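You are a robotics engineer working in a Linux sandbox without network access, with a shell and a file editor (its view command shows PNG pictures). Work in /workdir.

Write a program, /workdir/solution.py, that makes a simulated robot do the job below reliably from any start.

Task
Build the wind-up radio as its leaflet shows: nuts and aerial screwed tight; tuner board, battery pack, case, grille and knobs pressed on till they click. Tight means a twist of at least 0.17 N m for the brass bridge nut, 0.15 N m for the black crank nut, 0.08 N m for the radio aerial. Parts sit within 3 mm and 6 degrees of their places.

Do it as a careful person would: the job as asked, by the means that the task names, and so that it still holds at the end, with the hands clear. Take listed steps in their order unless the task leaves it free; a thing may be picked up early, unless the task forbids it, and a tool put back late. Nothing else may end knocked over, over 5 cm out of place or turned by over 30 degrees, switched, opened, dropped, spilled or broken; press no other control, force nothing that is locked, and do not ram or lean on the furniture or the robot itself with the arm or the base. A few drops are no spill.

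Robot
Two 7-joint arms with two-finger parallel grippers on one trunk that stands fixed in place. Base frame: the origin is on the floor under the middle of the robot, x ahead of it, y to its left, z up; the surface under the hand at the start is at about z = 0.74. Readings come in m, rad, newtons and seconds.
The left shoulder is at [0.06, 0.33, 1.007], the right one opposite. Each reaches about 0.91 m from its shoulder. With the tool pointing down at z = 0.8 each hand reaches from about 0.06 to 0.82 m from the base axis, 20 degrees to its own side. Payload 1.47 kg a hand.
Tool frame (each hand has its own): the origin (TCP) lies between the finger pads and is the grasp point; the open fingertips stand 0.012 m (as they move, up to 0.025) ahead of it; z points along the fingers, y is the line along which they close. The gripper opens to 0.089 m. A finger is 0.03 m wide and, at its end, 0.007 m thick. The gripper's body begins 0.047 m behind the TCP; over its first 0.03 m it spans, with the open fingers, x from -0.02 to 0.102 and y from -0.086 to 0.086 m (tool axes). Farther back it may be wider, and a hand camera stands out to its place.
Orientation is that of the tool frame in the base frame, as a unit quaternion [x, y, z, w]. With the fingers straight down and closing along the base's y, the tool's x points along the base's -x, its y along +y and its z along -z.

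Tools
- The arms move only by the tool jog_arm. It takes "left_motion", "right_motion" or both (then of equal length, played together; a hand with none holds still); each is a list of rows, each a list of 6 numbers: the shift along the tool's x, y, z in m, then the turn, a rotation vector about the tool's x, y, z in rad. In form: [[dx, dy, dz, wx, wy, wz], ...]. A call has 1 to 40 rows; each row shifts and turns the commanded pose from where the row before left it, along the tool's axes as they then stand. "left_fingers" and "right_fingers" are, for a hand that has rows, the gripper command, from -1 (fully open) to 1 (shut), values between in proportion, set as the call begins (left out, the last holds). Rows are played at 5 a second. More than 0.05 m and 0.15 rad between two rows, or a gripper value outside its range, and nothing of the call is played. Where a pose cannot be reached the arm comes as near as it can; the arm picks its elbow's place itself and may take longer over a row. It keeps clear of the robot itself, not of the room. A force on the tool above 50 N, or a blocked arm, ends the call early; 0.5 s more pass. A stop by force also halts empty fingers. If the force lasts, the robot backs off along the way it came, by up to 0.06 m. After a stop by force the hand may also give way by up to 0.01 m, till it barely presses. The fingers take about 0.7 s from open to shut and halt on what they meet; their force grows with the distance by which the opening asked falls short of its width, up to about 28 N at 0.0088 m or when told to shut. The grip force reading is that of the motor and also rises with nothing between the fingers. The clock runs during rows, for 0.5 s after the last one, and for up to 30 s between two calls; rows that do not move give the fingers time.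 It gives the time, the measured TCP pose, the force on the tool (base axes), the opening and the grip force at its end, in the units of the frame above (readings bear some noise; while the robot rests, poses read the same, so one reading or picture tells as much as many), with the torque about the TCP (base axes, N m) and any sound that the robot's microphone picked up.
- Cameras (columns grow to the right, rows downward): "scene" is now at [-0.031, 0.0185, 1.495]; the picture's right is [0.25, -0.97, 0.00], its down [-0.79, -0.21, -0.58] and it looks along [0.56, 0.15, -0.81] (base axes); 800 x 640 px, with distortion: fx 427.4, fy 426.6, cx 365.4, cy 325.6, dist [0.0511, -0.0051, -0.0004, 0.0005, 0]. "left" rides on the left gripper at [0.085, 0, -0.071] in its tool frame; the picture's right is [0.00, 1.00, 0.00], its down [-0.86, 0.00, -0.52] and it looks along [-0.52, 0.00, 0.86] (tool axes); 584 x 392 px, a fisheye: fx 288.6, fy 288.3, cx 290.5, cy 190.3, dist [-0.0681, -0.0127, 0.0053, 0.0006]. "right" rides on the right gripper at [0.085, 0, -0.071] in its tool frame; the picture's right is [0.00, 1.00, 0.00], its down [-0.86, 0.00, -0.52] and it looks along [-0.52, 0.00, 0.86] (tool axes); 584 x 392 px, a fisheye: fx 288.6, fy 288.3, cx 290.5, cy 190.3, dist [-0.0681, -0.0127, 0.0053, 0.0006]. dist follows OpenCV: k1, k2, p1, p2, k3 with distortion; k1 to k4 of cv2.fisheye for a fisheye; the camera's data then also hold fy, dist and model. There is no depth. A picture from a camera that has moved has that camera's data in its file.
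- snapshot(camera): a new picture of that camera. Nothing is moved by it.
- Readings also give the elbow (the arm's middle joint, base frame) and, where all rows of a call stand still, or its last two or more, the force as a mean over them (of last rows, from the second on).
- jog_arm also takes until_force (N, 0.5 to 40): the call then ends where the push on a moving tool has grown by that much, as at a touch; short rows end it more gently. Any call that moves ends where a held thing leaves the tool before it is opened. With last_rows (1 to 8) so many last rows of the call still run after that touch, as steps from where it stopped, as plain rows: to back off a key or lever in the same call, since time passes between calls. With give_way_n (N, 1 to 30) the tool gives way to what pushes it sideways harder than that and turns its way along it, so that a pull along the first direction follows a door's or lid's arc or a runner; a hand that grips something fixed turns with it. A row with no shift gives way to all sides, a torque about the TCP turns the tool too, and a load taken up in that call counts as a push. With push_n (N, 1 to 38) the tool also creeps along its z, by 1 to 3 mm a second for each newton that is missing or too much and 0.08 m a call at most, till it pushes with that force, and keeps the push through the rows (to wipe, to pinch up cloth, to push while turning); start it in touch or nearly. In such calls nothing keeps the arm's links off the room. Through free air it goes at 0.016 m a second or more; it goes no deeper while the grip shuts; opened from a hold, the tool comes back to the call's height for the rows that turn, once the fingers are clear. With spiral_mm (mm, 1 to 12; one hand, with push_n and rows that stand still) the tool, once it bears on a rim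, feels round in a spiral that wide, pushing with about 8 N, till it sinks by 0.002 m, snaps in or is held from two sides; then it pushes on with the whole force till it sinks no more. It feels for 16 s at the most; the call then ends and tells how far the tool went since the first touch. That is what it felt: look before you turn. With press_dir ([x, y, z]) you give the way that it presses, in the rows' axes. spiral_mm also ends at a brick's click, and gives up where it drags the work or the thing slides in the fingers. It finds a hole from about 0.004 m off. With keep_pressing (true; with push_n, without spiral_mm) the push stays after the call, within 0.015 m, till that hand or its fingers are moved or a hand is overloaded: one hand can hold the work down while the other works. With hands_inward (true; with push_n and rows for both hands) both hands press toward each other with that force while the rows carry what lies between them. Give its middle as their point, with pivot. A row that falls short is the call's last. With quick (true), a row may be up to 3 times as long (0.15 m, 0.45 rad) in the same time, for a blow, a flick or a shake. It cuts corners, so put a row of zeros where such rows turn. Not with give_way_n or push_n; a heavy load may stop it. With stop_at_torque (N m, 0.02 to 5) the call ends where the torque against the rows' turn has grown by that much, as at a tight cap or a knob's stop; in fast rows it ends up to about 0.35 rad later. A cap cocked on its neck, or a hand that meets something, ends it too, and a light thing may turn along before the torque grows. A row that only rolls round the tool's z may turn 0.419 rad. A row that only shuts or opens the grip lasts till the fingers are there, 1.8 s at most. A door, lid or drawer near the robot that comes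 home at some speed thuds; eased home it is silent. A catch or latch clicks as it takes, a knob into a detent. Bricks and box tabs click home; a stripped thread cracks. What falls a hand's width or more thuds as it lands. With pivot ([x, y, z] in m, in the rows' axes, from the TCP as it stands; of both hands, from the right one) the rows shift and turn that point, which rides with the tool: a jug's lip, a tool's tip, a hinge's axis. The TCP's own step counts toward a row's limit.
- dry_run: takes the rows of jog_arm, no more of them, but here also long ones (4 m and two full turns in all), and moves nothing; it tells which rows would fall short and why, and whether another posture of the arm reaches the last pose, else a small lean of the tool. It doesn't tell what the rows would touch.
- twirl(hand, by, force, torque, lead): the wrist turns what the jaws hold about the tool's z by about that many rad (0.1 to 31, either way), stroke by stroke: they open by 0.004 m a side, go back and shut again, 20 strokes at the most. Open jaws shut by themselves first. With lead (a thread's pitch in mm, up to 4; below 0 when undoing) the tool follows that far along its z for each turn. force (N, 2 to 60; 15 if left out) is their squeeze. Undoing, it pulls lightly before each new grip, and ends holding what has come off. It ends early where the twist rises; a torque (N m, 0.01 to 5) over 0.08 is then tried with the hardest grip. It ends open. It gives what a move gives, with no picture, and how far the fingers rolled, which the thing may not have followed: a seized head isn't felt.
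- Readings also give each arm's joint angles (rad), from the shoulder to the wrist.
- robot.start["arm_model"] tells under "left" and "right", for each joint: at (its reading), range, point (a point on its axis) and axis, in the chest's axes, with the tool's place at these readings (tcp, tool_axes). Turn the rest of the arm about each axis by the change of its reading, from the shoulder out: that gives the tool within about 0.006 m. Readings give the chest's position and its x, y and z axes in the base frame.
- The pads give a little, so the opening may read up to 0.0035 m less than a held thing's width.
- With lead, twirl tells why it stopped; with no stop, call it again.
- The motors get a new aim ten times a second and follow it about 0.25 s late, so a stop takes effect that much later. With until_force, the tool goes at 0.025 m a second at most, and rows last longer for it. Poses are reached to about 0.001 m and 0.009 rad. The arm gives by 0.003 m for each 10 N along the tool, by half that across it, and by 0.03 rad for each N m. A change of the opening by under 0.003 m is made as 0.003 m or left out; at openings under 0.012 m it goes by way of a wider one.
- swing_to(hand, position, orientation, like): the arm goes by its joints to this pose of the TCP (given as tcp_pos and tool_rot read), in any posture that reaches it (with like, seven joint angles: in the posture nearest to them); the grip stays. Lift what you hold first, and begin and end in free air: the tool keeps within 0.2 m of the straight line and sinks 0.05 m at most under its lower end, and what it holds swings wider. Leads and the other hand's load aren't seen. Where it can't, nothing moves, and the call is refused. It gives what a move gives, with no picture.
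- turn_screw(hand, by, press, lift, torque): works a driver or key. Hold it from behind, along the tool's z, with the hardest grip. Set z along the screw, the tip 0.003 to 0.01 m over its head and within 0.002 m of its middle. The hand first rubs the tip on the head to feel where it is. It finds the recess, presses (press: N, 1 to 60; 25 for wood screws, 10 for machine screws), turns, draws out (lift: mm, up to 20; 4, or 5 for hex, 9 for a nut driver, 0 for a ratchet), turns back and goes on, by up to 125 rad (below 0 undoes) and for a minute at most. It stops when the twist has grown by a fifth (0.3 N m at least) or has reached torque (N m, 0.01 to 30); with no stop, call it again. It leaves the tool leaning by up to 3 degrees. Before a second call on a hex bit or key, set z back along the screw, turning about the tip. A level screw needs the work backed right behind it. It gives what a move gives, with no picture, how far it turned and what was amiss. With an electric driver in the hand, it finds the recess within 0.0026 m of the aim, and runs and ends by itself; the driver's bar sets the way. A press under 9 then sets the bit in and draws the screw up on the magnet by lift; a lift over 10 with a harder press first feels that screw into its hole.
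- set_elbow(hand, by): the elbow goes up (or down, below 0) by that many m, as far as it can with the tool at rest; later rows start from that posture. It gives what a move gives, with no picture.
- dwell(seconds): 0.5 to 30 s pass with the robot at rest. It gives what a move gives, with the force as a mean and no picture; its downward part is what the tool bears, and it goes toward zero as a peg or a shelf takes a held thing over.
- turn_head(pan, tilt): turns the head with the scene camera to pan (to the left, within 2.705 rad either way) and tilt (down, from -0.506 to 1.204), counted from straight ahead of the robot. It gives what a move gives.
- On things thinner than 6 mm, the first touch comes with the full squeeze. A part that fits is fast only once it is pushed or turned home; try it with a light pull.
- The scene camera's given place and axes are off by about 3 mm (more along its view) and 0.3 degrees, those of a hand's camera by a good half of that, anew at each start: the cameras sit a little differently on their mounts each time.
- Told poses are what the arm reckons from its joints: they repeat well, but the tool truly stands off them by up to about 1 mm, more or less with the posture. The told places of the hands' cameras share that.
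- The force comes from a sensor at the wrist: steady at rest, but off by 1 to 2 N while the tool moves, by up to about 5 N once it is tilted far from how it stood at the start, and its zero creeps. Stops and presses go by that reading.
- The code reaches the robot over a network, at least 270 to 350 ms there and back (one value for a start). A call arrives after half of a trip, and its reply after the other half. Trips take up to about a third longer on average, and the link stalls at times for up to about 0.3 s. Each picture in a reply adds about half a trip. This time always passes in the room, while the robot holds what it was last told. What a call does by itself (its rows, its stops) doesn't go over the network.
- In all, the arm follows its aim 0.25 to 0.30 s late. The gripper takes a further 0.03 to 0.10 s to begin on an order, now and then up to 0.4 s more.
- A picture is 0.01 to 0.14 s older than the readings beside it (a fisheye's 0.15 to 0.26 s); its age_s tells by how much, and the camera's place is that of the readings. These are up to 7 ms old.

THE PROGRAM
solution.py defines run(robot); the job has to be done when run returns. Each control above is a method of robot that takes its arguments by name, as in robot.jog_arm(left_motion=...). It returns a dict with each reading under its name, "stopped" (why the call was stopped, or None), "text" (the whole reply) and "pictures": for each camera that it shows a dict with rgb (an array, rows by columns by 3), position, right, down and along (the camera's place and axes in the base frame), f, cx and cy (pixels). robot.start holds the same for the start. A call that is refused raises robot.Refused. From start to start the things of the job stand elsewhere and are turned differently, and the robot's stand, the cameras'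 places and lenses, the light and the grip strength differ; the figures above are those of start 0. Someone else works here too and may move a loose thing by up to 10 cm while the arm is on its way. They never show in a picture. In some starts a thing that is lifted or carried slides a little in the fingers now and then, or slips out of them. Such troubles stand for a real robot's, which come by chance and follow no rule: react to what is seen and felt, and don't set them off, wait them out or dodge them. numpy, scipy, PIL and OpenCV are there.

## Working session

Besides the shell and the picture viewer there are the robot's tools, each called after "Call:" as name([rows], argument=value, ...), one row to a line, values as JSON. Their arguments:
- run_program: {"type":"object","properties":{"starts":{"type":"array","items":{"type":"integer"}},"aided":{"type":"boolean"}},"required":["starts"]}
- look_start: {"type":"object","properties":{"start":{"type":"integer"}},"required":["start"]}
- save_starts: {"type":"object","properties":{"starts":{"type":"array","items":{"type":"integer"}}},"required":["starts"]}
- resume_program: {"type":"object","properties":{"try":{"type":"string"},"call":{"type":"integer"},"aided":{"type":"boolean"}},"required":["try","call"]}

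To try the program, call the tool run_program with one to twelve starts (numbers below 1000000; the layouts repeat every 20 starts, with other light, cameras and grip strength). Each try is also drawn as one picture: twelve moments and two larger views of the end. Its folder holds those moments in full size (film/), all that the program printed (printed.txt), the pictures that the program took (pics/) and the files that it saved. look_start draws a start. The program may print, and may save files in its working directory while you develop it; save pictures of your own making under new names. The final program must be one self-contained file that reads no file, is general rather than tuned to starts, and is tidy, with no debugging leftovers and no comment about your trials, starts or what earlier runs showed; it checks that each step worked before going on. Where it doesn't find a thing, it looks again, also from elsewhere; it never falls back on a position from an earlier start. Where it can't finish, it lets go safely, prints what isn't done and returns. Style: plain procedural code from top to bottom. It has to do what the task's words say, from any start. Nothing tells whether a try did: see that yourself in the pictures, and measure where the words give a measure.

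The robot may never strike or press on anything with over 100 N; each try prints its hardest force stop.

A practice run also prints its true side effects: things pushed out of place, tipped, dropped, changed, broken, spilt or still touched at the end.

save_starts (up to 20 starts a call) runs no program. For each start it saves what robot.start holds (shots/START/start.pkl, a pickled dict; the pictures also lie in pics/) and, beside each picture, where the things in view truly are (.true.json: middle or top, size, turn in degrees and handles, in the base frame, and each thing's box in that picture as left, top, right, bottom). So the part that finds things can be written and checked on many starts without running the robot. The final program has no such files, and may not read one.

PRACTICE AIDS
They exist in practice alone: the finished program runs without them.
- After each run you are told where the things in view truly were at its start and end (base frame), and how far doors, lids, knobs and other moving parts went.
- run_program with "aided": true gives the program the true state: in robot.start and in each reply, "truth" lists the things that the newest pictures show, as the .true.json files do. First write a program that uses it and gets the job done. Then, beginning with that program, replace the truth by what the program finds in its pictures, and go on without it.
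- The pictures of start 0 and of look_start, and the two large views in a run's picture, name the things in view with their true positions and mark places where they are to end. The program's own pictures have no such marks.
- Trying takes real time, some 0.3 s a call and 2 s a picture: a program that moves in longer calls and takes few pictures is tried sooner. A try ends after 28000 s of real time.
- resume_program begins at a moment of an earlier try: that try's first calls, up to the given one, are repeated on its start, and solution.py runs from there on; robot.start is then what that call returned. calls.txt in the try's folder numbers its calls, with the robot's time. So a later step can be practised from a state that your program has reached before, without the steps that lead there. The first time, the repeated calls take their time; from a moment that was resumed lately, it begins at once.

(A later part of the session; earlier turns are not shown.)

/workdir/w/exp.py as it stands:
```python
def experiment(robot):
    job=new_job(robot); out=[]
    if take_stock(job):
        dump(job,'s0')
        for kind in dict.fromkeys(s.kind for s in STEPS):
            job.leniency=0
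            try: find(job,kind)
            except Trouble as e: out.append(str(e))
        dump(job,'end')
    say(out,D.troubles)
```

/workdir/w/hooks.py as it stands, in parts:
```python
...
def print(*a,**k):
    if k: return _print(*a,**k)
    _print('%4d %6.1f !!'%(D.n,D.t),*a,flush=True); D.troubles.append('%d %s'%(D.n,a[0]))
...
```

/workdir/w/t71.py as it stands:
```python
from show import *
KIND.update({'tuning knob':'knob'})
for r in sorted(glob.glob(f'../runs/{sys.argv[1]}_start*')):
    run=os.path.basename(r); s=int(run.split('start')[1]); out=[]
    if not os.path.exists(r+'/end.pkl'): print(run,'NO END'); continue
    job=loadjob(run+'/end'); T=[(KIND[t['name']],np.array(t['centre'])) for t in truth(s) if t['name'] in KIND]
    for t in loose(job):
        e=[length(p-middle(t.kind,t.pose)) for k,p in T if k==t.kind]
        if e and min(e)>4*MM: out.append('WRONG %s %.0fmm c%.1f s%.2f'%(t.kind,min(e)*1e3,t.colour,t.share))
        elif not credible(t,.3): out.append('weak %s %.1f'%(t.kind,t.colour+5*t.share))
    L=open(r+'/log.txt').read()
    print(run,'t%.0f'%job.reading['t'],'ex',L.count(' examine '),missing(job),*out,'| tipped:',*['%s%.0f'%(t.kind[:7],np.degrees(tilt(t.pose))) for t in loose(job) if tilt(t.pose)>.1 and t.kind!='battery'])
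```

Call:
run_program(starts=[135,144,131,128,122,123,132,133,155,164,130,138])

```text
start 135: the program ran to its end; ended at 213 s after 103 calls; force stops 0; side effects: none; picture: runs/030_start135/film.png
truly, at the start (base frame, m): radio chassis middle [0.517, 0.141, 0.796], turned -91.0 degrees; spring drum middle [0.663, -0.316, 0.78], turned -126.0 degrees; cream gear middle [0.367, -0.145, 0.756], turned 53.0 degrees; red gear middle [0.369, -0.056, 0.757], turned 92.0 degrees; small dynamo middle [0.639, 0.074, 0.756], turned 103.0 degrees; white spacer middle [0.445, -0.053, 0.757], turned -123.0 degrees; white spacer middle [0.689, 0.065, 0.757], turned -177.0 degrees; blue gear bridge middle [0.492, -0.126, 0.769], turned -90.0 degrees; small loudspeaker middle [0.532, -0.328, 0.764], turned 22.0 degrees; yellow crank middle [0.384, -0.228, 0.755], turned -137.0 degrees; brass bridge nut middle [0.737, -0.071, 0.747], turned 114.0 degrees; brass bridge nut middle [0.652, 0.017, 0.747], turned 35.0 degrees; tuner board middle [0.354, 0.164, 0.749], turned 2.0 degrees; green battery pack middle [0.385, 0.004, 0.747], turned -154.0 degrees; teal radio case middle [0.584, 0.474, 0.779], turned -99.0 degrees; speaker grille middle [0.378, 0.421, 0.747], turned 137.0 degrees
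truly, at the end (base frame, m): radio chassis middle [0.517, 0.141, 0.796], turned -91.0 degrees; spring drum middle [0.663, -0.316, 0.78], turned -126.0 degrees; cream gear middle [0.367, -0.145, 0.756], turned 53.0 degrees; red gear middle [0.369, -0.056, 0.757], turned 92.0 degrees; small dynamo middle [0.639, 0.074, 0.756], turned 103.0 degrees; white spacer middle [0.445, -0.053, 0.757], turned -123.0 degrees; white spacer middle [0.689, 0.065, 0.757], turned -177.0 degrees; blue gear bridge middle [0.492, -0.126, 0.769], turned -90.0 degrees; small loudspeaker middle [0.532, -0.328, 0.764], turned 22.0 degrees; yellow crank middle [0.384, -0.228, 0.755], turned -137.0 degrees; brass bridge nut middle [0.737, -0.071, 0.747], turned 114.0 degrees; brass bridge nut middle [0.652, 0.017, 0.747], turned 35.0 degrees; tuner board middle [0.354, 0.164, 0.749], turned 2.0 degrees; green battery pack middle [0.385, 0.004, 0.747], turned -154.0 degrees; teal radio case middle [0.584, 0.474, 0.779], turned -99.0 degrees; speaker grille middle [0.378, 0.421, 0.747], turned 137.0 degrees
[] []

start 144: the program ran to its end; ended at 193 s after 96 calls; force stops 0; side effects: none; picture: runs/030_start144/film.png
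truly, at the start (base frame, m): radio chassis middle [0.629, 0.166, 0.796], turned 178.0 degrees; spring drum middle [0.473, -0.105, 0.78], turned 129.0 degrees; cream gear middle [0.46, -0.324, 0.757], turned 108.0 degrees; red gear middle [0.645, -0.021, 0.757], turned 109.0 degrees; small dynamo middle [0.457, -0.017, 0.756], turned 5.0 degrees; white spacer middle [0.673, -0.073, 0.747], turned 168.0 degrees; white spacer middle [0.717, -0.081, 0.757], turned -80.0 degrees; blue gear bridge middle [0.566, -0.198, 0.769], turned -90.0 degrees; small loudspeaker middle [0.568, -0.016, 0.764], turned -69.0 degrees; yellow crank middle [0.463, 0.053, 0.755], turned 90.0 degrees; brass bridge nut middle [0.762, 0.039, 0.747], turned -14.0 degrees; brass bridge nut middle [0.451, -0.231, 0.747], turned -162.0 degrees; tuner board middle [0.352, 0.14, 0.745], turned 85.0 degrees; green battery pack middle [0.382, -0.094, 0.747], turned -162.0 degrees; teal radio case middle [0.617, 0.454, 0.779], turned -179.0 degrees; speaker grille middle [0.39, 0.329, 0.747], turned 104.0 degrees
truly, at the end (base frame, m): radio chassis middle [0.629, 0.166, 0.796], turned 178.0 degrees; spring drum middle [0.473, -0.105, 0.78], turned 129.0 degrees; cream gear middle [0.46, -0.324, 0.757], turned 108.0 degrees; red gear middle [0.645, -0.021, 0.757], turned 109.0 degrees; small dynamo middle [0.457, -0.017, 0.756], turned 5.0 degrees; white spacer middle [0.673, -0.073, 0.747], turned 168.0 degrees; white spacer middle [0.717, -0.081, 0.757], turned -80.0 degrees; blue gear bridge middle [0.566, -0.198, 0.769], turned -90.0 degrees; small loudspeaker middle [0.568, -0.016, 0.764], turned -69.0 degrees; yellow crank middle [0.463, 0.053, 0.755], turned 90.0 degrees; brass bridge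 nut middle [0.762, 0.039, 0.747], turned -14.0 degrees; brass bridge nut middle [0.451, -0.231, 0.747], turned -162.0 degrees; tuner board middle [0.352, 0.14, 0.745], turned 85.0 degrees; green battery pack middle [0.382, -0.094, 0.747], turned -162.0 degrees; teal radio case middle [0.617, 0.454, 0.779], turned -179.0 degrees; speaker grille middle [0.39, 0.329, 0.747], turned 104.0 degrees
[] []

start 131: the program ran to its end; ended at 344 s after 184 calls; force stops 0; side effects: none; picture: runs/030_start131/film.png
truly, at the start (base frame, m): radio chassis middle [0.49, 0.067, 0.796], turned 151.0 degrees; spring drum middle [0.309, -0.269, 0.78], turned -104.0 degrees; cream gear middle [0.394, -0.231, 0.757], turned -88.0 degrees; red gear middle [0.305, -0.089, 0.757], turned -65.0 degrees; small dynamo middle [0.643, -0.196, 0.754], turned -90.0 degrees; white spacer middle [0.65, -0.252, 0.757], turned -30.0 degrees; white spacer middle [0.51, -0.414, 0.757], turned -51.0 degrees; blue gear bridge middle [0.459, -0.201, 0.769], turned -91.0 degrees; small loudspeaker middle [0.631, -0.427, 0.764], turned -59.0 degrees; yellow crank middle [0.283, -0.172, 0.755], turned 98.0 degrees; brass bridge nut middle [0.301, -0.341, 0.747], turned 12.0 degrees; brass bridge nut middle [0.373, -0.239, 0.747], turned -109.0 degrees; tuner board middle [0.247, 0.024, 0.749], turned -3.0 degrees; green battery pack middle [0.301, 0.289, 0.747], turned -19.0 degrees; teal radio case middle [0.54, 0.475, 0.779], turned -111.0 degrees; speaker grille middle [0.379, 0.515, 0.747], turned -1.0 degrees
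truly, at the end (base frame, m): radio chassis middle [0.49, 0.067, 0.796], turned 151.0 degrees; spring drum middle [0.309, -0.269, 0.78], turned -104.0 degrees; cream gear middle [0.394, -0.231, 0.757], turned -88.0 degrees; red gear middle [0.305, -0.089, 0.757], turned -65.0 degrees; small dynamo middle [0.643, -0.196, 0.754], turned -90.0 degrees; white spacer middle [0.65, -0.252, 0.757], turned -30.0 degrees; white spacer middle [0.51, -0.414, 0.757], turned -51.0 degrees; blue gear bridge middle [0.459, -0.201, 0.769], turned -91.0 degrees; small loudspeaker middle [0.631, -0.427, 0.764], turned -59.0 degrees; yellow crank middle [0.283, -0.172, 0.755], turned 98.0 degrees; brass bridge nut middle [0.301, -0.341, 0.747], turned 12.0 degrees; brass bridge nut middle [0.373, -0.239, 0.747], turned -109.0 degrees; tuner board middle [0.247, 0.024, 0.749], turned -3.0 degrees; green battery pack middle [0.301, 0.289, 0.747], turned -19.0 degrees; teal radio case middle [0.54, 0.475, 0.779], turned -111.0 degrees; speaker grille middle [0.379, 0.515, 0.747], turned -1.0 degrees
[] []

start 128: the program ran to its end; ended at 173 s after 85 calls; force stops 0; side effects: none; picture: runs/030_start128/film.png
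truly, at the start (base frame, m): radio chassis middle [0.57, 0.2, 0.796], turned -90.0 degrees; spring drum middle [0.669, -0.289, 0.78], turned -153.0 degrees; cream gear middle [0.725, -0.103, 0.756], turned 13.0 degrees; red gear middle [0.486, 0.021, 0.757], turned -154.0 degrees; small dynamo middle [0.449, -0.058, 0.756], turned -157.0 degrees; white spacer middle [0.613, -0.097, 0.771], turned 9.0 degrees; white spacer middle [0.659, -0.065, 0.771], turned 70.0 degrees; blue gear bridge middle [0.542, -0.076, 0.769], turned -90.0 degrees; small loudspeaker middle [0.435, -0.251, 0.764], turned 138.0 degrees; yellow crank middle [0.412, 0.411, 0.755], turned 4.0 degrees; brass bridge nut middle [0.43, 0.164, 0.747], turned -75.0 degrees; brass bridge nut middle [0.359, 0.017, 0.747], turned 11.0 degrees; tuner board middle [0.697, 0.089, 0.749], turned -45.0 degrees; green battery pack middle [0.542, 0.376, 0.747], turned 29.0 degrees; teal radio case middle [0.772, 0.538, 0.779], turned 138.0 degrees; speaker grille middle [0.472, 0.587, 0.747], turned -62.0 degrees
truly, at the end (base frame, m): radio chassis middle [0.57, 0.2, 0.796], turned -90.0 degrees; spring drum middle [0.669, -0.289, 0.78], turned -153.0 degrees; cream gear middle [0.725, -0.103, 0.756], turned 13.0 degrees; red gear middle [0.486, 0.021, 0.757], turned -154.0 degrees; small dynamo middle [0.449, -0.058, 0.756], turned -157.0 degrees; white spacer middle [0.613, -0.097, 0.771], turned 9.0 degrees; white spacer middle [0.659, -0.065, 0.771], turned 70.0 degrees; blue gear bridge middle [0.542, -0.076, 0.769], turned -90.0 degrees; small loudspeaker middle [0.435, -0.251, 0.764], turned 138.0 degrees; yellow crank middle [0.412, 0.411, 0.755], turned 4.0 degrees; brass bridge nut middle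 [0.43, 0.164, 0.747], turned -75.0 degrees; brass bridge nut middle [0.359, 0.017, 0.747], turned 11.0 degrees; tuner board middle [0.697, 0.089, 0.749], turned -45.0 degrees; green battery pack middle [0.542, 0.376, 0.747], turned 29.0 degrees; teal radio case middle [0.772, 0.538, 0.779], turned 138.0 degrees; speaker grille middle [0.472, 0.587, 0.747], turned -62.0 degrees
[] []

start 122: the program ran to its end; ended at 170 s after 85 calls; force stops 0; side effects: none; picture: runs/030_start122/film.png
truly, at the start (base frame, m): radio chassis middle [0.52, 0.2, 0.796], turned -90.0 degrees; spring drum middle [0.386, -0.054, 0.78], turned -103.0 degrees; cream gear middle [0.614, -0.134, 0.771], turned 2.0 degrees; red gear middle [0.439, 0.031, 0.757], turned 160.0 degrees; small dynamo middle [0.675, -0.279, 0.754], turned 178.0 degrees; white spacer middle [0.321, 0.164, 0.757], turned 49.0 degrees; white spacer middle [0.403, 0.125, 0.757], turned -122.0 degrees; blue gear bridge middle [0.533, -0.083, 0.769], turned -88.0 degrees; small loudspeaker middle [0.413, -0.189, 0.764], turned 21.0 degrees; yellow crank middle [0.377, 0.027, 0.755], turned 93.0 degrees; brass bridge nut middle [0.322, 0.039, 0.747], turned -15.0 degrees; brass bridge nut middle [0.668, 0.12, 0.747], turned -127.0 degrees; tuner board middle [0.379, 0.316, 0.749], turned 44.0 degrees; green battery pack middle [0.669, 0.246, 0.747], turned 7.0 degrees; teal radio case middle [0.572, 0.521, 0.779], turned -91.0 degrees; speaker grille middle [0.394, 0.59, 0.747], turned -169.0 degrees
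truly, at the end (base frame, m): radio chassis middle [0.52, 0.2, 0.796], turned -90.0 degrees; spring drum middle [0.386, -0.054, 0.78], turned -103.0 degrees; cream gear middle [0.614, -0.134, 0.771], turned 2.0 degrees; red gear middle [0.439, 0.031, 0.757], turned 160.0 degrees; small dynamo middle [0.675, -0.279, 0.754], turned 178.0 degrees; white spacer middle [0.321, 0.164, 0.757], turned 49.0 degrees; white spacer middle [0.403, 0.125, 0.757], turned -122.0 degrees; blue gear bridge middle [0.533, -0.083, 0.769], turned -88.0 degrees; small loudspeaker middle [0.413, -0.189, 0.764], turned 21.0 degrees; yellow crank middle [0.377, 0.027, 0.755], turned 93.0 degrees; brass bridge nut middle [0.322, 0.039, 0.747], turned -15.0 degrees; brass bridge nut middle [0.668, 0.12, 0.747], turned -127.0 degrees; tuner board middle [0.379, 0.316, 0.749], turned 44.0 degrees; green battery pack middle [0.669, 0.246, 0.747], turned 7.0 degrees; teal radio case middle [0.572, 0.521, 0.779], turned -91.0 degrees; speaker grille middle [0.394, 0.59, 0.747], turned -169.0 degrees
[] []

start 123: the program ran to its end; ended at 189 s after 99 calls; force stops 0; side effects: none; picture: runs/030_start123/film.png
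truly, at the start (base frame, m): radio chassis middle [0.65, 0.162, 0.796], turned 88.0 degrees; spring drum middle [0.591, -0.329, 0.78], turned -39.0 degrees; cream gear middle [0.445, -0.127, 0.757], turned -83.0 degrees; red gear middle [0.726, -0.009, 0.757], turned 161.0 degrees; small dynamo middle [0.734, -0.104, 0.756], turned 167.0 degrees; white spacer middle [0.404, 0.07, 0.757], turned 10.0 degrees; white spacer middle [0.418, -0.051, 0.757], turned 35.0 degrees; blue gear bridge middle [0.534, -0.125, 0.769], turned -91.0 degrees; small loudspeaker middle [0.414, -0.209, 0.764], turned 149.0 degrees; yellow crank middle [0.456, 0.017, 0.755], turned 81.0 degrees; brass bridge nut middle [0.386, -0.007, 0.747], turned 9.0 degrees; brass bridge nut middle [0.521, 0.042, 0.747], turned -55.0 degrees; tuner board middle [0.481, 0.24, 0.749], turned 6.0 degrees; green battery pack middle [0.501, 0.104, 0.747], turned 28.0 degrees; teal radio case middle [0.621, 0.474, 0.779], turned -170.0 degrees; speaker grille middle [0.433, 0.534, 0.747], turned 127.0 degrees
truly, at the end (base frame, m): radio chassis middle [0.65, 0.162, 0.796], turned 88.0 degrees; spring drum middle [0.591, -0.329, 0.78], turned -39.0 degrees; cream gear middle [0.445, -0.127, 0.757], turned -83.0 degrees; red gear middle [0.726, -0.009, 0.757], turned 161.0 degrees; small dynamo middle [0.734, -0.104, 0.756], turned 167.0 degrees; white spacer middle [0.404, 0.07, 0.757], turned 10.0 degrees; white spacer middle [0.418, -0.051, 0.757], turned 35.0 degrees; blue gear bridge middle [0.534, -0.125, 0.769], turned -91.0 degrees; small loudspeaker middle [0.414, -0.209, 0.764], turned 149.0 degrees; yellow crank middle [0.456, 0.017, 0.755], turned 81.0 degrees; brass bridge nut middle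 [0.386, -0.007, 0.747], turned 9.0 degrees; brass bridge nut middle [0.521, 0.042, 0.747], turned -55.0 degrees; tuner board middle [0.481, 0.24, 0.749], turned 6.0 degrees; green battery pack middle [0.501, 0.104, 0.747], turned 28.0 degrees; teal radio case middle [0.621, 0.474, 0.779], turned -170.0 degrees; speaker grille middle [0.433, 0.534, 0.747], turned 127.0 degrees
[] []

start 132: the program ran to its end; ended at 201 s after 101 calls; force stops 0; side effects: none; picture: runs/030_start132/film.png
truly, at the start (base frame, m): radio chassis middle [0.623, 0.204, 0.796], turned 55.0 degrees; spring drum middle [0.514, -0.313, 0.787], turned 126.0 degrees; cream gear middle [0.362, -0.168, 0.757], turned 114.0 degrees; red gear middle [0.766, -0.251, 0.757], turned -170.0 degrees; small dynamo middle [0.386, -0.098, 0.756], turned 12.0 degrees; white spacer middle [0.447, -0.069, 0.757], turned 144.0 degrees; white spacer middle [0.718, -0.197, 0.757], turned -73.0 degrees; blue gear bridge middle [0.542, -0.126, 0.769], turned -90.0 degrees; small loudspeaker middle [0.655, -0.339, 0.764], turned 86.0 degrees; yellow crank middle [0.446, 0.128, 0.755], turned -123.0 degrees; brass bridge nut middle [0.725, 0.028, 0.747], turned 125.0 degrees; brass bridge nut middle [0.486, -0.222, 0.747], turned -9.0 degrees; tuner board middle [0.431, 0.265, 0.749], turned 110.0 degrees; green battery pack middle [0.406, 0.021, 0.747], turned 24.0 degrees; teal radio case middle [0.718, 0.556, 0.779], turned 50.0 degrees; speaker grille middle [0.412, 0.47, 0.747], turned -139.0 degrees
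truly, at the end (base frame, m): radio chassis middle [0.623, 0.204, 0.796], turned 55.0 degrees; spring drum middle [0.514, -0.313, 0.787], turned 126.0 degrees; cream gear middle [0.362, -0.168, 0.757], turned 114.0 degrees; red gear middle [0.766, -0.251, 0.757], turned -170.0 degrees; small dynamo middle [0.386, -0.098, 0.756], turned 12.0 degrees; white spacer middle [0.447, -0.069, 0.757], turned 144.0 degrees; white spacer middle [0.718, -0.197, 0.757], turned -73.0 degrees; blue gear bridge middle [0.542, -0.126, 0.769], turned -90.0 degrees; small loudspeaker middle [0.655, -0.339, 0.764], turned 86.0 degrees; yellow crank middle [0.446, 0.128, 0.755], turned -123.0 degrees; brass bridge nut middle [0.725, 0.028, 0.747], turned 125.0 degrees; brass bridge nut middle [0.486, -0.222, 0.747], turned -9.0 degrees; tuner board middle [0.431, 0.265, 0.749], turned 110.0 degrees; green battery pack middle [0.406, 0.021, 0.747], turned 24.0 degrees; teal radio case middle [0.718, 0.556, 0.779], turned 50.0 degrees; speaker grille middle [0.412, 0.47, 0.747], turned -139.0 degrees
[] []

start 133: the program ran to its end; ended at 172 s after 83 calls; force stops 0; side effects: none; picture: runs/030_start133/film.png
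truly, at the start (base frame, m): radio chassis middle [0.576, 0.117, 0.796], turned -58.0 degrees; spring drum middle [0.357, -0.249, 0.78], turned -43.0 degrees; cream gear middle [0.511, -0.391, 0.757], turned -105.0 degrees; red gear middle [0.59, -0.088, 0.77], turned -173.0 degrees; small dynamo middle [0.456, -0.325, 0.756], turned 28.0 degrees; white spacer middle [0.343, -0.155, 0.757], turned -40.0 degrees; white spacer middle [0.585, -0.235, 0.771], turned -83.0 degrees; blue gear bridge middle [0.492, -0.176, 0.769], turned -90.0 degrees; small loudspeaker middle [0.547, -0.3, 0.768], turned -90.0 degrees; yellow crank middle [0.384, -0.103, 0.755], turned 151.0 degrees; brass bridge nut middle [0.391, 0.044, 0.747], turned 167.0 degrees; brass bridge nut middle [0.64, -0.405, 0.747], turned -169.0 degrees; tuner board middle [0.288, 0.125, 0.745], turned -79.0 degrees; green battery pack middle [0.404, 0.23, 0.747], turned 67.0 degrees; teal radio case middle [0.592, 0.411, 0.779], turned 178.0 degrees; speaker grille middle [0.385, 0.565, 0.747], turned -157.0 degrees
truly, at the end (base frame, m): radio chassis middle [0.576, 0.117, 0.796], turned -58.0 degrees; spring drum middle [0.357, -0.249, 0.78], turned -43.0 degrees; cream gear middle [0.511, -0.391, 0.757], turned -105.0 degrees; red gear middle [0.59, -0.088, 0.77], turned -173.0 degrees; small dynamo middle [0.456, -0.325, 0.756], turned 28.0 degrees; white spacer middle [0.343, -0.155, 0.757], turned -40.0 degrees; white spacer middle [0.585, -0.235, 0.771], turned -83.0 degrees; blue gear bridge middle [0.492, -0.176, 0.769], turned -90.0 degrees; small loudspeaker middle [0.547, -0.3, 0.768], turned -90.0 degrees; yellow crank middle [0.384, -0.103, 0.755], turned 151.0 degrees; brass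 bridge nut middle [0.391, 0.044, 0.747], turned 167.0 degrees; brass bridge nut middle [0.64, -0.405, 0.747], turned -169.0 degrees; tuner board middle [0.288, 0.125, 0.745], turned -79.0 degrees; green battery pack middle [0.404, 0.23, 0.747], turned 67.0 degrees; teal radio case middle [0.592, 0.411, 0.779], turned 178.0 degrees; speaker grille middle [0.385, 0.565, 0.747], turned -157.0 degrees
[] []

start 155: the program ran to its end; ended at 166 s after 83 calls; force stops 0; side effects: none; picture: runs/030_start155/film.png
truly, at the start (base frame, m): radio chassis middle [0.517, 0.141, 0.796], turned -91.0 degrees; spring drum middle [0.663, -0.316, 0.78], turned -126.0 degrees; cream gear middle [0.367, -0.145, 0.756], turned 53.0 degrees; red gear middle [0.369, -0.056, 0.757], turned 92.0 degrees; small dynamo middle [0.639, 0.074, 0.756], turned 103.0 degrees; white spacer middle [0.445, -0.053, 0.757], turned -123.0 degrees; white spacer middle [0.689, 0.065, 0.757], turned -177.0 degrees; blue gear bridge middle [0.492, -0.126, 0.769], turned -90.0 degrees; small loudspeaker middle [0.532, -0.328, 0.764], turned 22.0 degrees; yellow crank middle [0.384, -0.228, 0.755], turned -137.0 degrees; brass bridge nut middle [0.737, -0.071, 0.747], turned 114.0 degrees; brass bridge nut middle [0.652, 0.017, 0.747], turned 35.0 degrees; tuner board middle [0.354, 0.164, 0.749], turned 2.0 degrees; green battery pack middle [0.385, 0.004, 0.747], turned -154.0 degrees; teal radio case middle [0.584, 0.474, 0.779], turned -99.0 degrees; speaker grille middle [0.378, 0.421, 0.747], turned 137.0 degrees
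truly, at the end (base frame, m): radio chassis middle [0.517, 0.141, 0.796], turned -91.0 degrees; spring drum middle [0.663, -0.316, 0.78], turned -126.0 degrees; cream gear middle [0.367, -0.145, 0.756], turned 53.0 degrees; red gear middle [0.369, -0.056, 0.757], turned 92.0 degrees; small dynamo middle [0.639, 0.074, 0.756], turned 103.0 degrees; white spacer middle [0.445, -0.053, 0.757], turned -123.0 degrees; white spacer middle [0.689, 0.065, 0.757], turned -177.0 degrees; blue gear bridge middle [0.492, -0.126, 0.769], turned -90.0 degrees; small loudspeaker middle [0.532, -0.328, 0.764], turned 22.0 degrees; yellow crank middle [0.384, -0.228, 0.755], turned -137.0 degrees; brass bridge nut middle [0.737, -0.071, 0.747], turned 114.0 degrees; brass bridge nut middle [0.652, 0.017, 0.747], turned 35.0 degrees; tuner board middle [0.354, 0.164, 0.749], turned 2.0 degrees; green battery pack middle [0.385, 0.004, 0.747], turned -154.0 degrees; teal radio case middle [0.584, 0.474, 0.779], turned -99.0 degrees; speaker grille middle [0.378, 0.421, 0.747], turned 137.0 degrees
[] []

start 164: the program ran to its end; ended at 172 s after 84 calls; force stops 0; side effects: none; picture: runs/030_start164/film.png
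truly, at the start (base frame, m): radio chassis middle [0.629, 0.167, 0.796], turned 178.0 degrees; spring drum middle [0.473, -0.105, 0.78], turned 129.0 degrees; cream gear middle [0.46, -0.324, 0.757], turned 108.0 degrees; red gear middle [0.645, -0.021, 0.757], turned 109.0 degrees; small dynamo middle [0.457, -0.017, 0.756], turned 6.0 degrees; white spacer middle [0.673, -0.072, 0.747], turned 168.0 degrees; white spacer middle [0.717, -0.08, 0.757], turned -80.0 degrees; blue gear bridge middle [0.567, -0.198, 0.769], turned -90.0 degrees; small loudspeaker middle [0.568, -0.016, 0.764], turned -69.0 degrees; yellow crank middle [0.463, 0.053, 0.755], turned 90.0 degrees; brass bridge nut middle [0.762, 0.039, 0.747], turned -14.0 degrees; brass bridge nut middle [0.451, -0.231, 0.747], turned -162.0 degrees; tuner board middle [0.352, 0.14, 0.745], turned 85.0 degrees; green battery pack middle [0.382, -0.094, 0.747], turned -162.0 degrees; teal radio case middle [0.617, 0.455, 0.779], turned -179.0 degrees; speaker grille middle [0.39, 0.329, 0.747], turned 104.0 degrees
truly, at the end (base frame, m): radio chassis middle [0.629, 0.167, 0.796], turned 178.0 degrees; spring drum middle [0.473, -0.105, 0.78], turned 129.0 degrees; cream gear middle [0.46, -0.324, 0.757], turned 108.0 degrees; red gear middle [0.645, -0.021, 0.757], turned 109.0 degrees; small dynamo middle [0.457, -0.017, 0.756], turned 6.0 degrees; white spacer middle [0.673, -0.072, 0.747], turned 168.0 degrees; white spacer middle [0.717, -0.08, 0.757], turned -80.0 degrees; blue gear bridge middle [0.567, -0.198, 0.769], turned -90.0 degrees; small loudspeaker middle [0.568, -0.016, 0.764], turned -69.0 degrees; yellow crank middle [0.463, 0.053, 0.755], turned 90.0 degrees; brass bridge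 nut middle [0.762, 0.039, 0.747], turned -14.0 degrees; brass bridge nut middle [0.451, -0.231, 0.747], turned -162.0 degrees; tuner board middle [0.352, 0.14, 0.745], turned 85.0 degrees; green battery pack middle [0.382, -0.094, 0.747], turned -162.0 degrees; teal radio case middle [0.617, 0.455, 0.779], turned -179.0 degrees; speaker grille middle [0.39, 0.329, 0.747], turned 104.0 degrees
[] []

start 130: the program ran to its end; ended at 174 s after 83 calls; force stops 0; side effects: none; picture: runs/030_start130/film.png
truly, at the start (base frame, m): radio chassis middle [0.57, 0.2, 0.796], turned -90.0 degrees; spring drum middle [0.596, -0.299, 0.78], turned -155.0 degrees; cream gear middle [0.7, 0.045, 0.757], turned 21.0 degrees; red gear middle [0.479, -0.091, 0.757], turned -23.0 degrees; small dynamo middle [0.724, -0.049, 0.756], turned 109.0 degrees; white spacer middle [0.7, 0.136, 0.757], turned 171.0 degrees; white spacer middle [0.457, -0.014, 0.747], turned 29.0 degrees; blue gear bridge middle [0.542, -0.076, 0.769], turned -90.0 degrees; small loudspeaker middle [0.788, -0.151, 0.764], turned 123.0 degrees; yellow crank middle [0.415, 0.08, 0.755], turned 123.0 degrees; brass bridge nut middle [0.486, -0.036, 0.747], turned -101.0 degrees; brass bridge nut middle [0.427, -0.24, 0.747], turned -177.0 degrees; tuner board middle [0.409, 0.227, 0.749], turned -143.0 degrees; green battery pack middle [0.406, -0.173, 0.747], turned 82.0 degrees; teal radio case middle [0.598, 0.534, 0.779], turned -91.0 degrees; speaker grille middle [0.457, 0.573, 0.747], turned 18.0 degrees
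truly, at the end (base frame, m): radio chassis middle [0.57, 0.2, 0.796], turned -90.0 degrees; spring drum middle [0.596, -0.299, 0.78], turned -155.0 degrees; cream gear middle [0.7, 0.045, 0.757], turned 21.0 degrees; red gear middle [0.479, -0.091, 0.757], turned -23.0 degrees; small dynamo middle [0.724, -0.049, 0.756], turned 109.0 degrees; white spacer middle [0.7, 0.136, 0.757], turned 171.0 degrees; white spacer middle [0.457, -0.014, 0.747], turned 29.0 degrees; blue gear bridge middle [0.542, -0.076, 0.769], turned -90.0 degrees; small loudspeaker middle [0.788, -0.151, 0.764], turned 123.0 degrees; yellow crank middle [0.415, 0.08, 0.755], turned 123.0 degrees; brass bridge nut middle [0.486, -0.036, 0.747], turned -101.0 degrees; brass bridge nut middle [0.427, -0.24, 0.747], turned -177.0 degrees; tuner board middle [0.409, 0.227, 0.749], turned -143.0 degrees; green battery pack middle [0.406, -0.173, 0.747], turned 82.0 degrees; teal radio case middle [0.598, 0.534, 0.779], turned -91.0 degrees; speaker grille middle [0.457, 0.573, 0.747], turned 18.0 degrees
[] []

start 138: the program ran to its end; ended at 168 s after 84 calls; force stops 0; side effects: none; picture: runs/030_start138/film.png
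truly, at the start (base frame, m): radio chassis middle [0.52, 0.05, 0.796], turned -90.0 degrees; spring drum middle [0.684, -0.25, 0.787], turned 34.0 degrees; cream gear middle [0.641, -0.031, 0.757], turned 124.0 degrees; red gear middle [0.396, -0.045, 0.757], turned -147.0 degrees; small dynamo middle [0.325, -0.167, 0.756], turned -100.0 degrees; white spacer middle [0.697, -0.346, 0.757], turned 11.0 degrees; white spacer middle [0.599, -0.378, 0.757], turned 125.0 degrees; blue gear bridge middle [0.5, -0.199, 0.769], turned -92.0 degrees; small loudspeaker middle [0.418, -0.284, 0.764], turned 6.0 degrees; yellow crank middle [0.378, 0.197, 0.755], turned -143.0 degrees; brass bridge nut middle [0.302, -0.183, 0.747], turned -58.0 degrees; brass bridge nut middle [0.412, -0.187, 0.747], turned 68.0 degrees; tuner board middle [0.53, 0.277, 0.749], turned 72.0 degrees; green battery pack middle [0.348, 0.078, 0.747], turned -42.0 degrees; teal radio case middle [0.724, 0.338, 0.779], turned -171.0 degrees; speaker grille middle [0.513, 0.507, 0.747], turned -81.0 degrees
truly, at the end (base frame, m): radio chassis middle [0.52, 0.05, 0.796], turned -90.0 degrees; spring drum middle [0.684, -0.25, 0.787], turned 34.0 degrees; cream gear middle [0.641, -0.031, 0.757], turned 124.0 degrees; red gear middle [0.396, -0.045, 0.757], turned -147.0 degrees; small dynamo middle [0.325, -0.167, 0.756], turned -100.0 degrees; white spacer middle [0.697, -0.346, 0.757], turned 11.0 degrees; white spacer middle [0.599, -0.378, 0.757], turned 125.0 degrees; blue gear bridge middle [0.5, -0.199, 0.769], turned -92.0 degrees; small loudspeaker middle [0.418, -0.284, 0.764], turned 6.0 degrees; yellow crank middle [0.378, 0.197, 0.755], turned -143.0 degrees; brass bridge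 nut middle [0.302, -0.183, 0.747], turned -58.0 degrees; brass bridge nut middle [0.412, -0.187, 0.747], turned 68.0 degrees; tuner board middle [0.53, 0.277, 0.749], turned 72.0 degrees; green battery pack middle [0.348, 0.078, 0.747], turned -42.0 degrees; teal radio case middle [0.724, 0.338, 0.779], turned -171.0 degrees; speaker grille middle [0.513, 0.507, 0.747], turned -81.0 degrees
[] []
```

```bash
cd /workdir/w; python3 t71.py 030
```

```text
030_start122 t170 ex 3 [] | tipped: dynamo90 tuner109
030_start123 t188 ex 4 [] weak battery 3.5 | tipped: tuner109
030_start128 t172 ex 3 [] weak battery 3.5 | tipped: cream g46 tuner109
030_start130 t173 ex 3 [] | tipped: black n180 spacer90 tuner109
030_start131 t344 ex 7 [] | tipped: dynamo90 tuner109
030_start132 t200 ex 4 [] weak battery 3.4 | tipped: drum23 tuner109 black n180
030_start133 t171 ex 3 [] weak battery 3.3 | tipped: tuner116 black n180
030_start135 t212 ex 4 [] weak cream gear 2.9 weak black nut 3.3 | tipped: cream g46 black n180 tuner109
030_start138 t167 ex 3 [] | tipped: drum27 tuner109
030_start144 t192 ex 3 [] | tipped: tuner90 spacer90
030_start155 t166 ex 3 [] | tipped: cream g46 black n180 tuner109
030_start164 t171 ex 3 [] | tipped: tuner90 spacer90
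```

```bash
cd /workdir; cat solution.py; ls w; ls runs | tail -15; cat w/build.py; cat w/exp_full.py; wc -l w/src/*.py
```

```text
import sys
sys.path.insert(0, '/workdir/w')
from devrun import run
__pycache__
a.png
all.txt
all2.txt
all6.sh
b.png
ba.py
ba1.pkl
build.py
cam.pkl
col.pkl
cream75.pkl
creamshades.pkl
dev0.py
devrun.py
e1.py
e10.py
e2.py
e3.py
e4.py
e5.py
e6.py
e7.py
e8.py
e9.py
ed.py
exp.py
exp_drop.py
exp_full.py
exp_look.py
f1.txt
f2.txt
fake.py
geo.py
gmm.py
hooks.py
hooks_fmt.py
kin.py
lab0.pkl
lab1.pkl
lab10.pkl
lab12.pkl
lab13.pkl
lab15.pkl
lab16.pkl
lab18.pkl
lab2.pkl
lab4.pkl
lab6.pkl
lab8.pkl
label.py
leaf.png
leaf.py
lib.py
m1.py
mem.py
o1
o1.txt
o2
o2.txt
rest.txt
runs.txt
show.py
src
src_013
src_018
src_024
src_026
summ.py
t1.py
t10.py
t11.py
t12.py
t13.py
t14.py
t15.py
t16.py
t17.py
t18.py
t19.py
t2.py
t20.py
t21.py
t22.py
t23.py
t24.py
t25.py
t26.py
t27.py
t28.py
t29.py
t3.py
t30.py
t31.py
t32.py
t33.py
t34.py
t35.py
t36.py
t37.py
t37b.py
t38.py
t39.py
t4.py
t40.py
t41.py
t42.py
t43.py
t44.py
t45.py
t46.py
t47.py
t48.py
t5.py
t50.py
t51.py
t52.py
t53.py
t54.py
t55.py
t56.py
t57.py
t58.py
t59.py
t6.py
t60.py
t61.py
t62.py
t63.py
t64.py
t65.py
t66.py
t67.py
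t68.py
t69.py
t7.py
t70.py
t70b.py
t71.py
t8.py
t9.py
train.py
027_start71
028_start71
029_start71
030_start122
030_start123
030_start128
030_start130
030_start131
030_start132
030_start133
030_start135
030_start138
030_start144
030_start155
030_start164
import glob
open('/workdir/solution.py','w').write(''.join(open(f).read() for f in sorted(glob.glob('/workdir/w/src/*.py'))))
def experiment(robot):
    job=new_job(robot)
    if take_stock(job):
        for step in STEPS:
            if not carry_out(job,step): break
    dump(job,'end'); leave(job)
    say('undone',[s.kind for s in STEPS if not is_done(job,s)],'troubles',D.troubles[:12])
   124 w/src/a_models.py
   164 w/src/b_geom.py
   116 w/src/c_fit.py
   398 w/src/d_find.py
   362 w/src/e_arm.py
   290 w/src/f_plan.py
   212 w/src/g_look.py
   451 w/src/h_work.py
   117 w/src/i_run.py
  2234 total
```

```bash
cd /workdir/w; cp exp_full.py exp.py; cat devrun.py; cat hooks.py | head -120; python3 -c "
import glob
src=''.join(open(f).read() for f in sorted(glob.glob('/workdir/w/src/*.py')))
compile(src,'x','exec'); print('ok',len(src))"
```

```text
import os
os.environ['OMP_NUM_THREADS']=os.environ['OPENBLAS_NUM_THREADS']='1'
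import sys,traceback
exec(compile(open('/workdir/w/lib.py').read(),'lib','exec'))
cv2.setNumThreads(1)
REAL=sys.stdout
D=SimpleNamespace(n=0,t=0,views=0,job=None,cpu=0,last=None)
def log(*a): print('%4d %6.1f'%(D.n,D.t),*a,flush=True)
def say(*a): log('##',*a); print(*a,file=REAL,flush=True)
class Proxy:
    def __init__(s,r): s.r=r; s.start=r.start; s.Refused=r.Refused
    def __getattr__(s,name):
        def call(**k):
            try: r=getattr(s.r,name)(**k)
            except s.r.Refused as e: D.n+=1; log('REFUSED',name,e); raise
            if name=='dry_run':
                D.n+=1
                if 'short' in r['text']: log(' . dry_run',r['text'][:200].replace('\n',' '))
                return r
            D.n+=1; D.t=r.get('t',D.t); D.last=r
            h=k.get('hand') or ('left' if 'left_motion' in k else 'right' if 'right_motion' in k else None)
            ex=[l for l in r['text'].split('\n') if l.strip() and not l.startswith(('left_','right_','t:','chest','head pan')) and 'joints allow' not in l and not l.startswith(('hardest press','stops so far'))]
            ex=[l.replace("the force on the tool changed by as much as was asked; the commanded pose now lies on the row's line, as far along as the tool got",'touch') for l in ex]
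            if name=='swing_to':
                dev=np.abs(np.array(r[h+'_joint angles'])-k['like']).max()
                if dev>.15: log('POSTURE',h,np.round(k['like'],2),np.round(r[h+'_joint angles'],2))
            if name not in('snapshot','dwell'):
                a={x:(len(y) if 'motion' in x else np.round(y,3)) for x,y in k.items() if x not in('hand','position','orientation','like')}
                log(' .',name,h,' '.join(f'{x.replace(h+"_","") if h else x}={y}' for x,y in a.items()),*([(np.array(r[h+'_tcp_pos'])*1e3).round(1),'F',r[h+'_force'],'Tz',r[h+'_ft_torque'][2],'w%.1f'%(r[h+'_grip_width']*1e3)] if h else []),' | '.join(ex)[:400])
            return r
        return call
def dump(job,name):
    pickle.dump((D.n,{k:v for k,v in vars(job).items() if k not in('robot',)}|{'reading':{k:v for k,v in job.reading.items() if k!='pictures'}}),open(name+'.pkl','wb')); log('saved',name)
def restore(robot,path):
    n,d=pickle.load(open(path,'rb')); job=SimpleNamespace(**d); job.robot=robot; D.n=n; job.failures=[]; job.leniency=0
    for t in job.things:
        if t.step: t.step=next(s for s in STEPS if s.kind==t.step.kind and np.allclose(s.place[:2,3],t.step.place[:2,3],atol=.002))
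    return job
def wrap(name,before=None,after=None):
    f=globals()[name]
    def g(*a,**k):
        c=before(*a,**k) if before else None
        try: r=f(*a,**k)
        except Trouble as e:
            if after: after(c,e,*a,**k)
            raise
        if after: after(c,r,*a,**k)
        return r
    globals()[name]=g
def keep(view,tag,**info):
    D.views+=1; v={k:x for k,x in vars(view).items() if k in('axes','tool','eye','dist','focus','centre','width','screens')}; v['rgb']=(view.rgb*255).round().astype(np.uint8)
    os.makedirs('v',exist_ok=True); pickle.dump((v,info),open(f'v/{D.n:04d}_{tag}.pkl','wb'))
def brief(t): return '%s%s tilt%.0f c%.1f s%.2f%s'%(t.kind,(middle(t.kind,t.pose)*1e3).round(),np.degrees(tilt(t.pose)),t.colour,t.share,'' if t.sure else '?')
def diff(a,b): e=inverse(a)@b; return '%s %s'%((e[:3,3]*1e3).round(1),np.degrees(rotvec(e)).round(1))
def lean(T): return round(np.degrees(np.arctan2(T[2,0],-T[2,2])))
def gdesc(P,w):
    tip=carry(P,[0,0,tip_reach(w)])*1e3
    return 'w%.0f th%.0f tip%s'%(w*1e3,np.degrees(np.arctan2(P[2,0],-P[2,2])),tip.round())
exec(compile(open('/workdir/w/hooks.py').read(),'hooks','exec'))
def run(robot):
    sys.stdout=open('log.txt','w')
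    try:
        exec(compile(open('/workdir/w/exp.py').read(),'exp','exec'),globals()); experiment(Proxy(robot))
    except BaseException: say(traceback.format_exc()[-900:])
    finally: import resource; log('cpu %.0f rss %d'%(time.process_time(),resource.getrusage(0).ru_maxrss//1024)); sys.stdout=REAL
def _plan(c,r,job,t,st,*a):
    if isinstance(r,Trouble): return log('plan failed',brief(t))
    h,G,P,L=r.hand,r.grip,r.pose,r.laying; log('plan',brief(t),h,'cost %.1f'%r.cost,'RESCUE'*(r.gap<GAP),gdesc(G,r.width),'pick',lean(P@G),*(['put',lean(L@G),'tilt%.0f'%np.degrees(tilt(L)),L[:2,3]] if L is not None else []),'%.0fs'%(time.process_time()-c))
wrap('plan',lambda *a:time.process_time(),_plan)
def _conf(c,r,job,t,vs,*a):
    log('refit',brief(t),((middle(t.kind,t.pose)-middle(t.kind,c))*1e3).round(1))
    for i,v in enumerate(vs): keep(v,('seat' if t.step else 'pick')+str(i),kind=t.kind,before=c,after=t.pose)
wrap('refit',lambda job,t,*a:t.pose,_conf)
def _load(c,r,job,v): t=job.held; log('load',t.kind,'%.2f'%t.share,((carry(t.in_hand,MIDDLES[t.kind])-carry(c,MIDDLES[t.kind]))*1e3).round(1),np.degrees(rotvec(t.in_hand@inverse(c))).round(1)); v.load=(t.kind,c,t.in_hand)
wrap('sight_load',lambda job,v:job.held.in_hand,_load)
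def _radio(c,r,job,v,*a): log('radio','%.2f'%job.chassis.share,diff(c,r) if not isinstance(r,Trouble) else r); keep(v,'radio',solids=assembly(job),before=c,after=r,load=getattr(v,'load',None))
wrap('sight_radio',lambda job,v,*a:job.chassis.pose,_radio)
def _rec(c,r,job,views,*a):
    log('recognised',*[brief(t)+';' for t in job.things[c:]],'missing',missing(job))
    for i,v in enumerate(views): keep(v,f'look{i}',things=[(t.kind,t.pose) for t in job.things],new=c)
wrap('recognise',lambda job,*a:len(job.things),_rec)
wrap('examine',lambda job,p,r,*a:log('examine',p,r,*a))
wrap('height_over',None,lambda c,r,*a:log('height %.1f'%(r*1e3)))
def _co(job,st): i=[s is st for s in STEPS].index(True); dump(job,f's{i}'); log('====',i,st.kind); return D.t
wrap('carry_out',_co,lambda c,r,job,st:log('==== end',st.kind,r,'%.0fs'%(D.t-c)))
wrap('find_radio',lambda job:log('find_radio'))
wrap('tighten',lambda job,t,*a:log('tighten'),lambda c,r,*a:log('tighten ->',r))
_print=print
def print(*a,**k):
    if k: return _print(*a,**k)
    _print('%4d %6.1f !!'%(D.n,D.t),*a,flush=True); D.troubles.append('%d %s'%(D.n,a[0]))
D.troubles=[]
wrap('best_arc',None,lambda c,r,*a:log('arc',*([r[0],round(np.degrees(r[2]))] if not isinstance(r,Trouble) else [r])))
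wrap('find_contacts',None,lambda c,r,*a:log('contacts',r))
wrap('look_elsewhere',lambda *a:log('look_elsewhere'))
ok 117086
```

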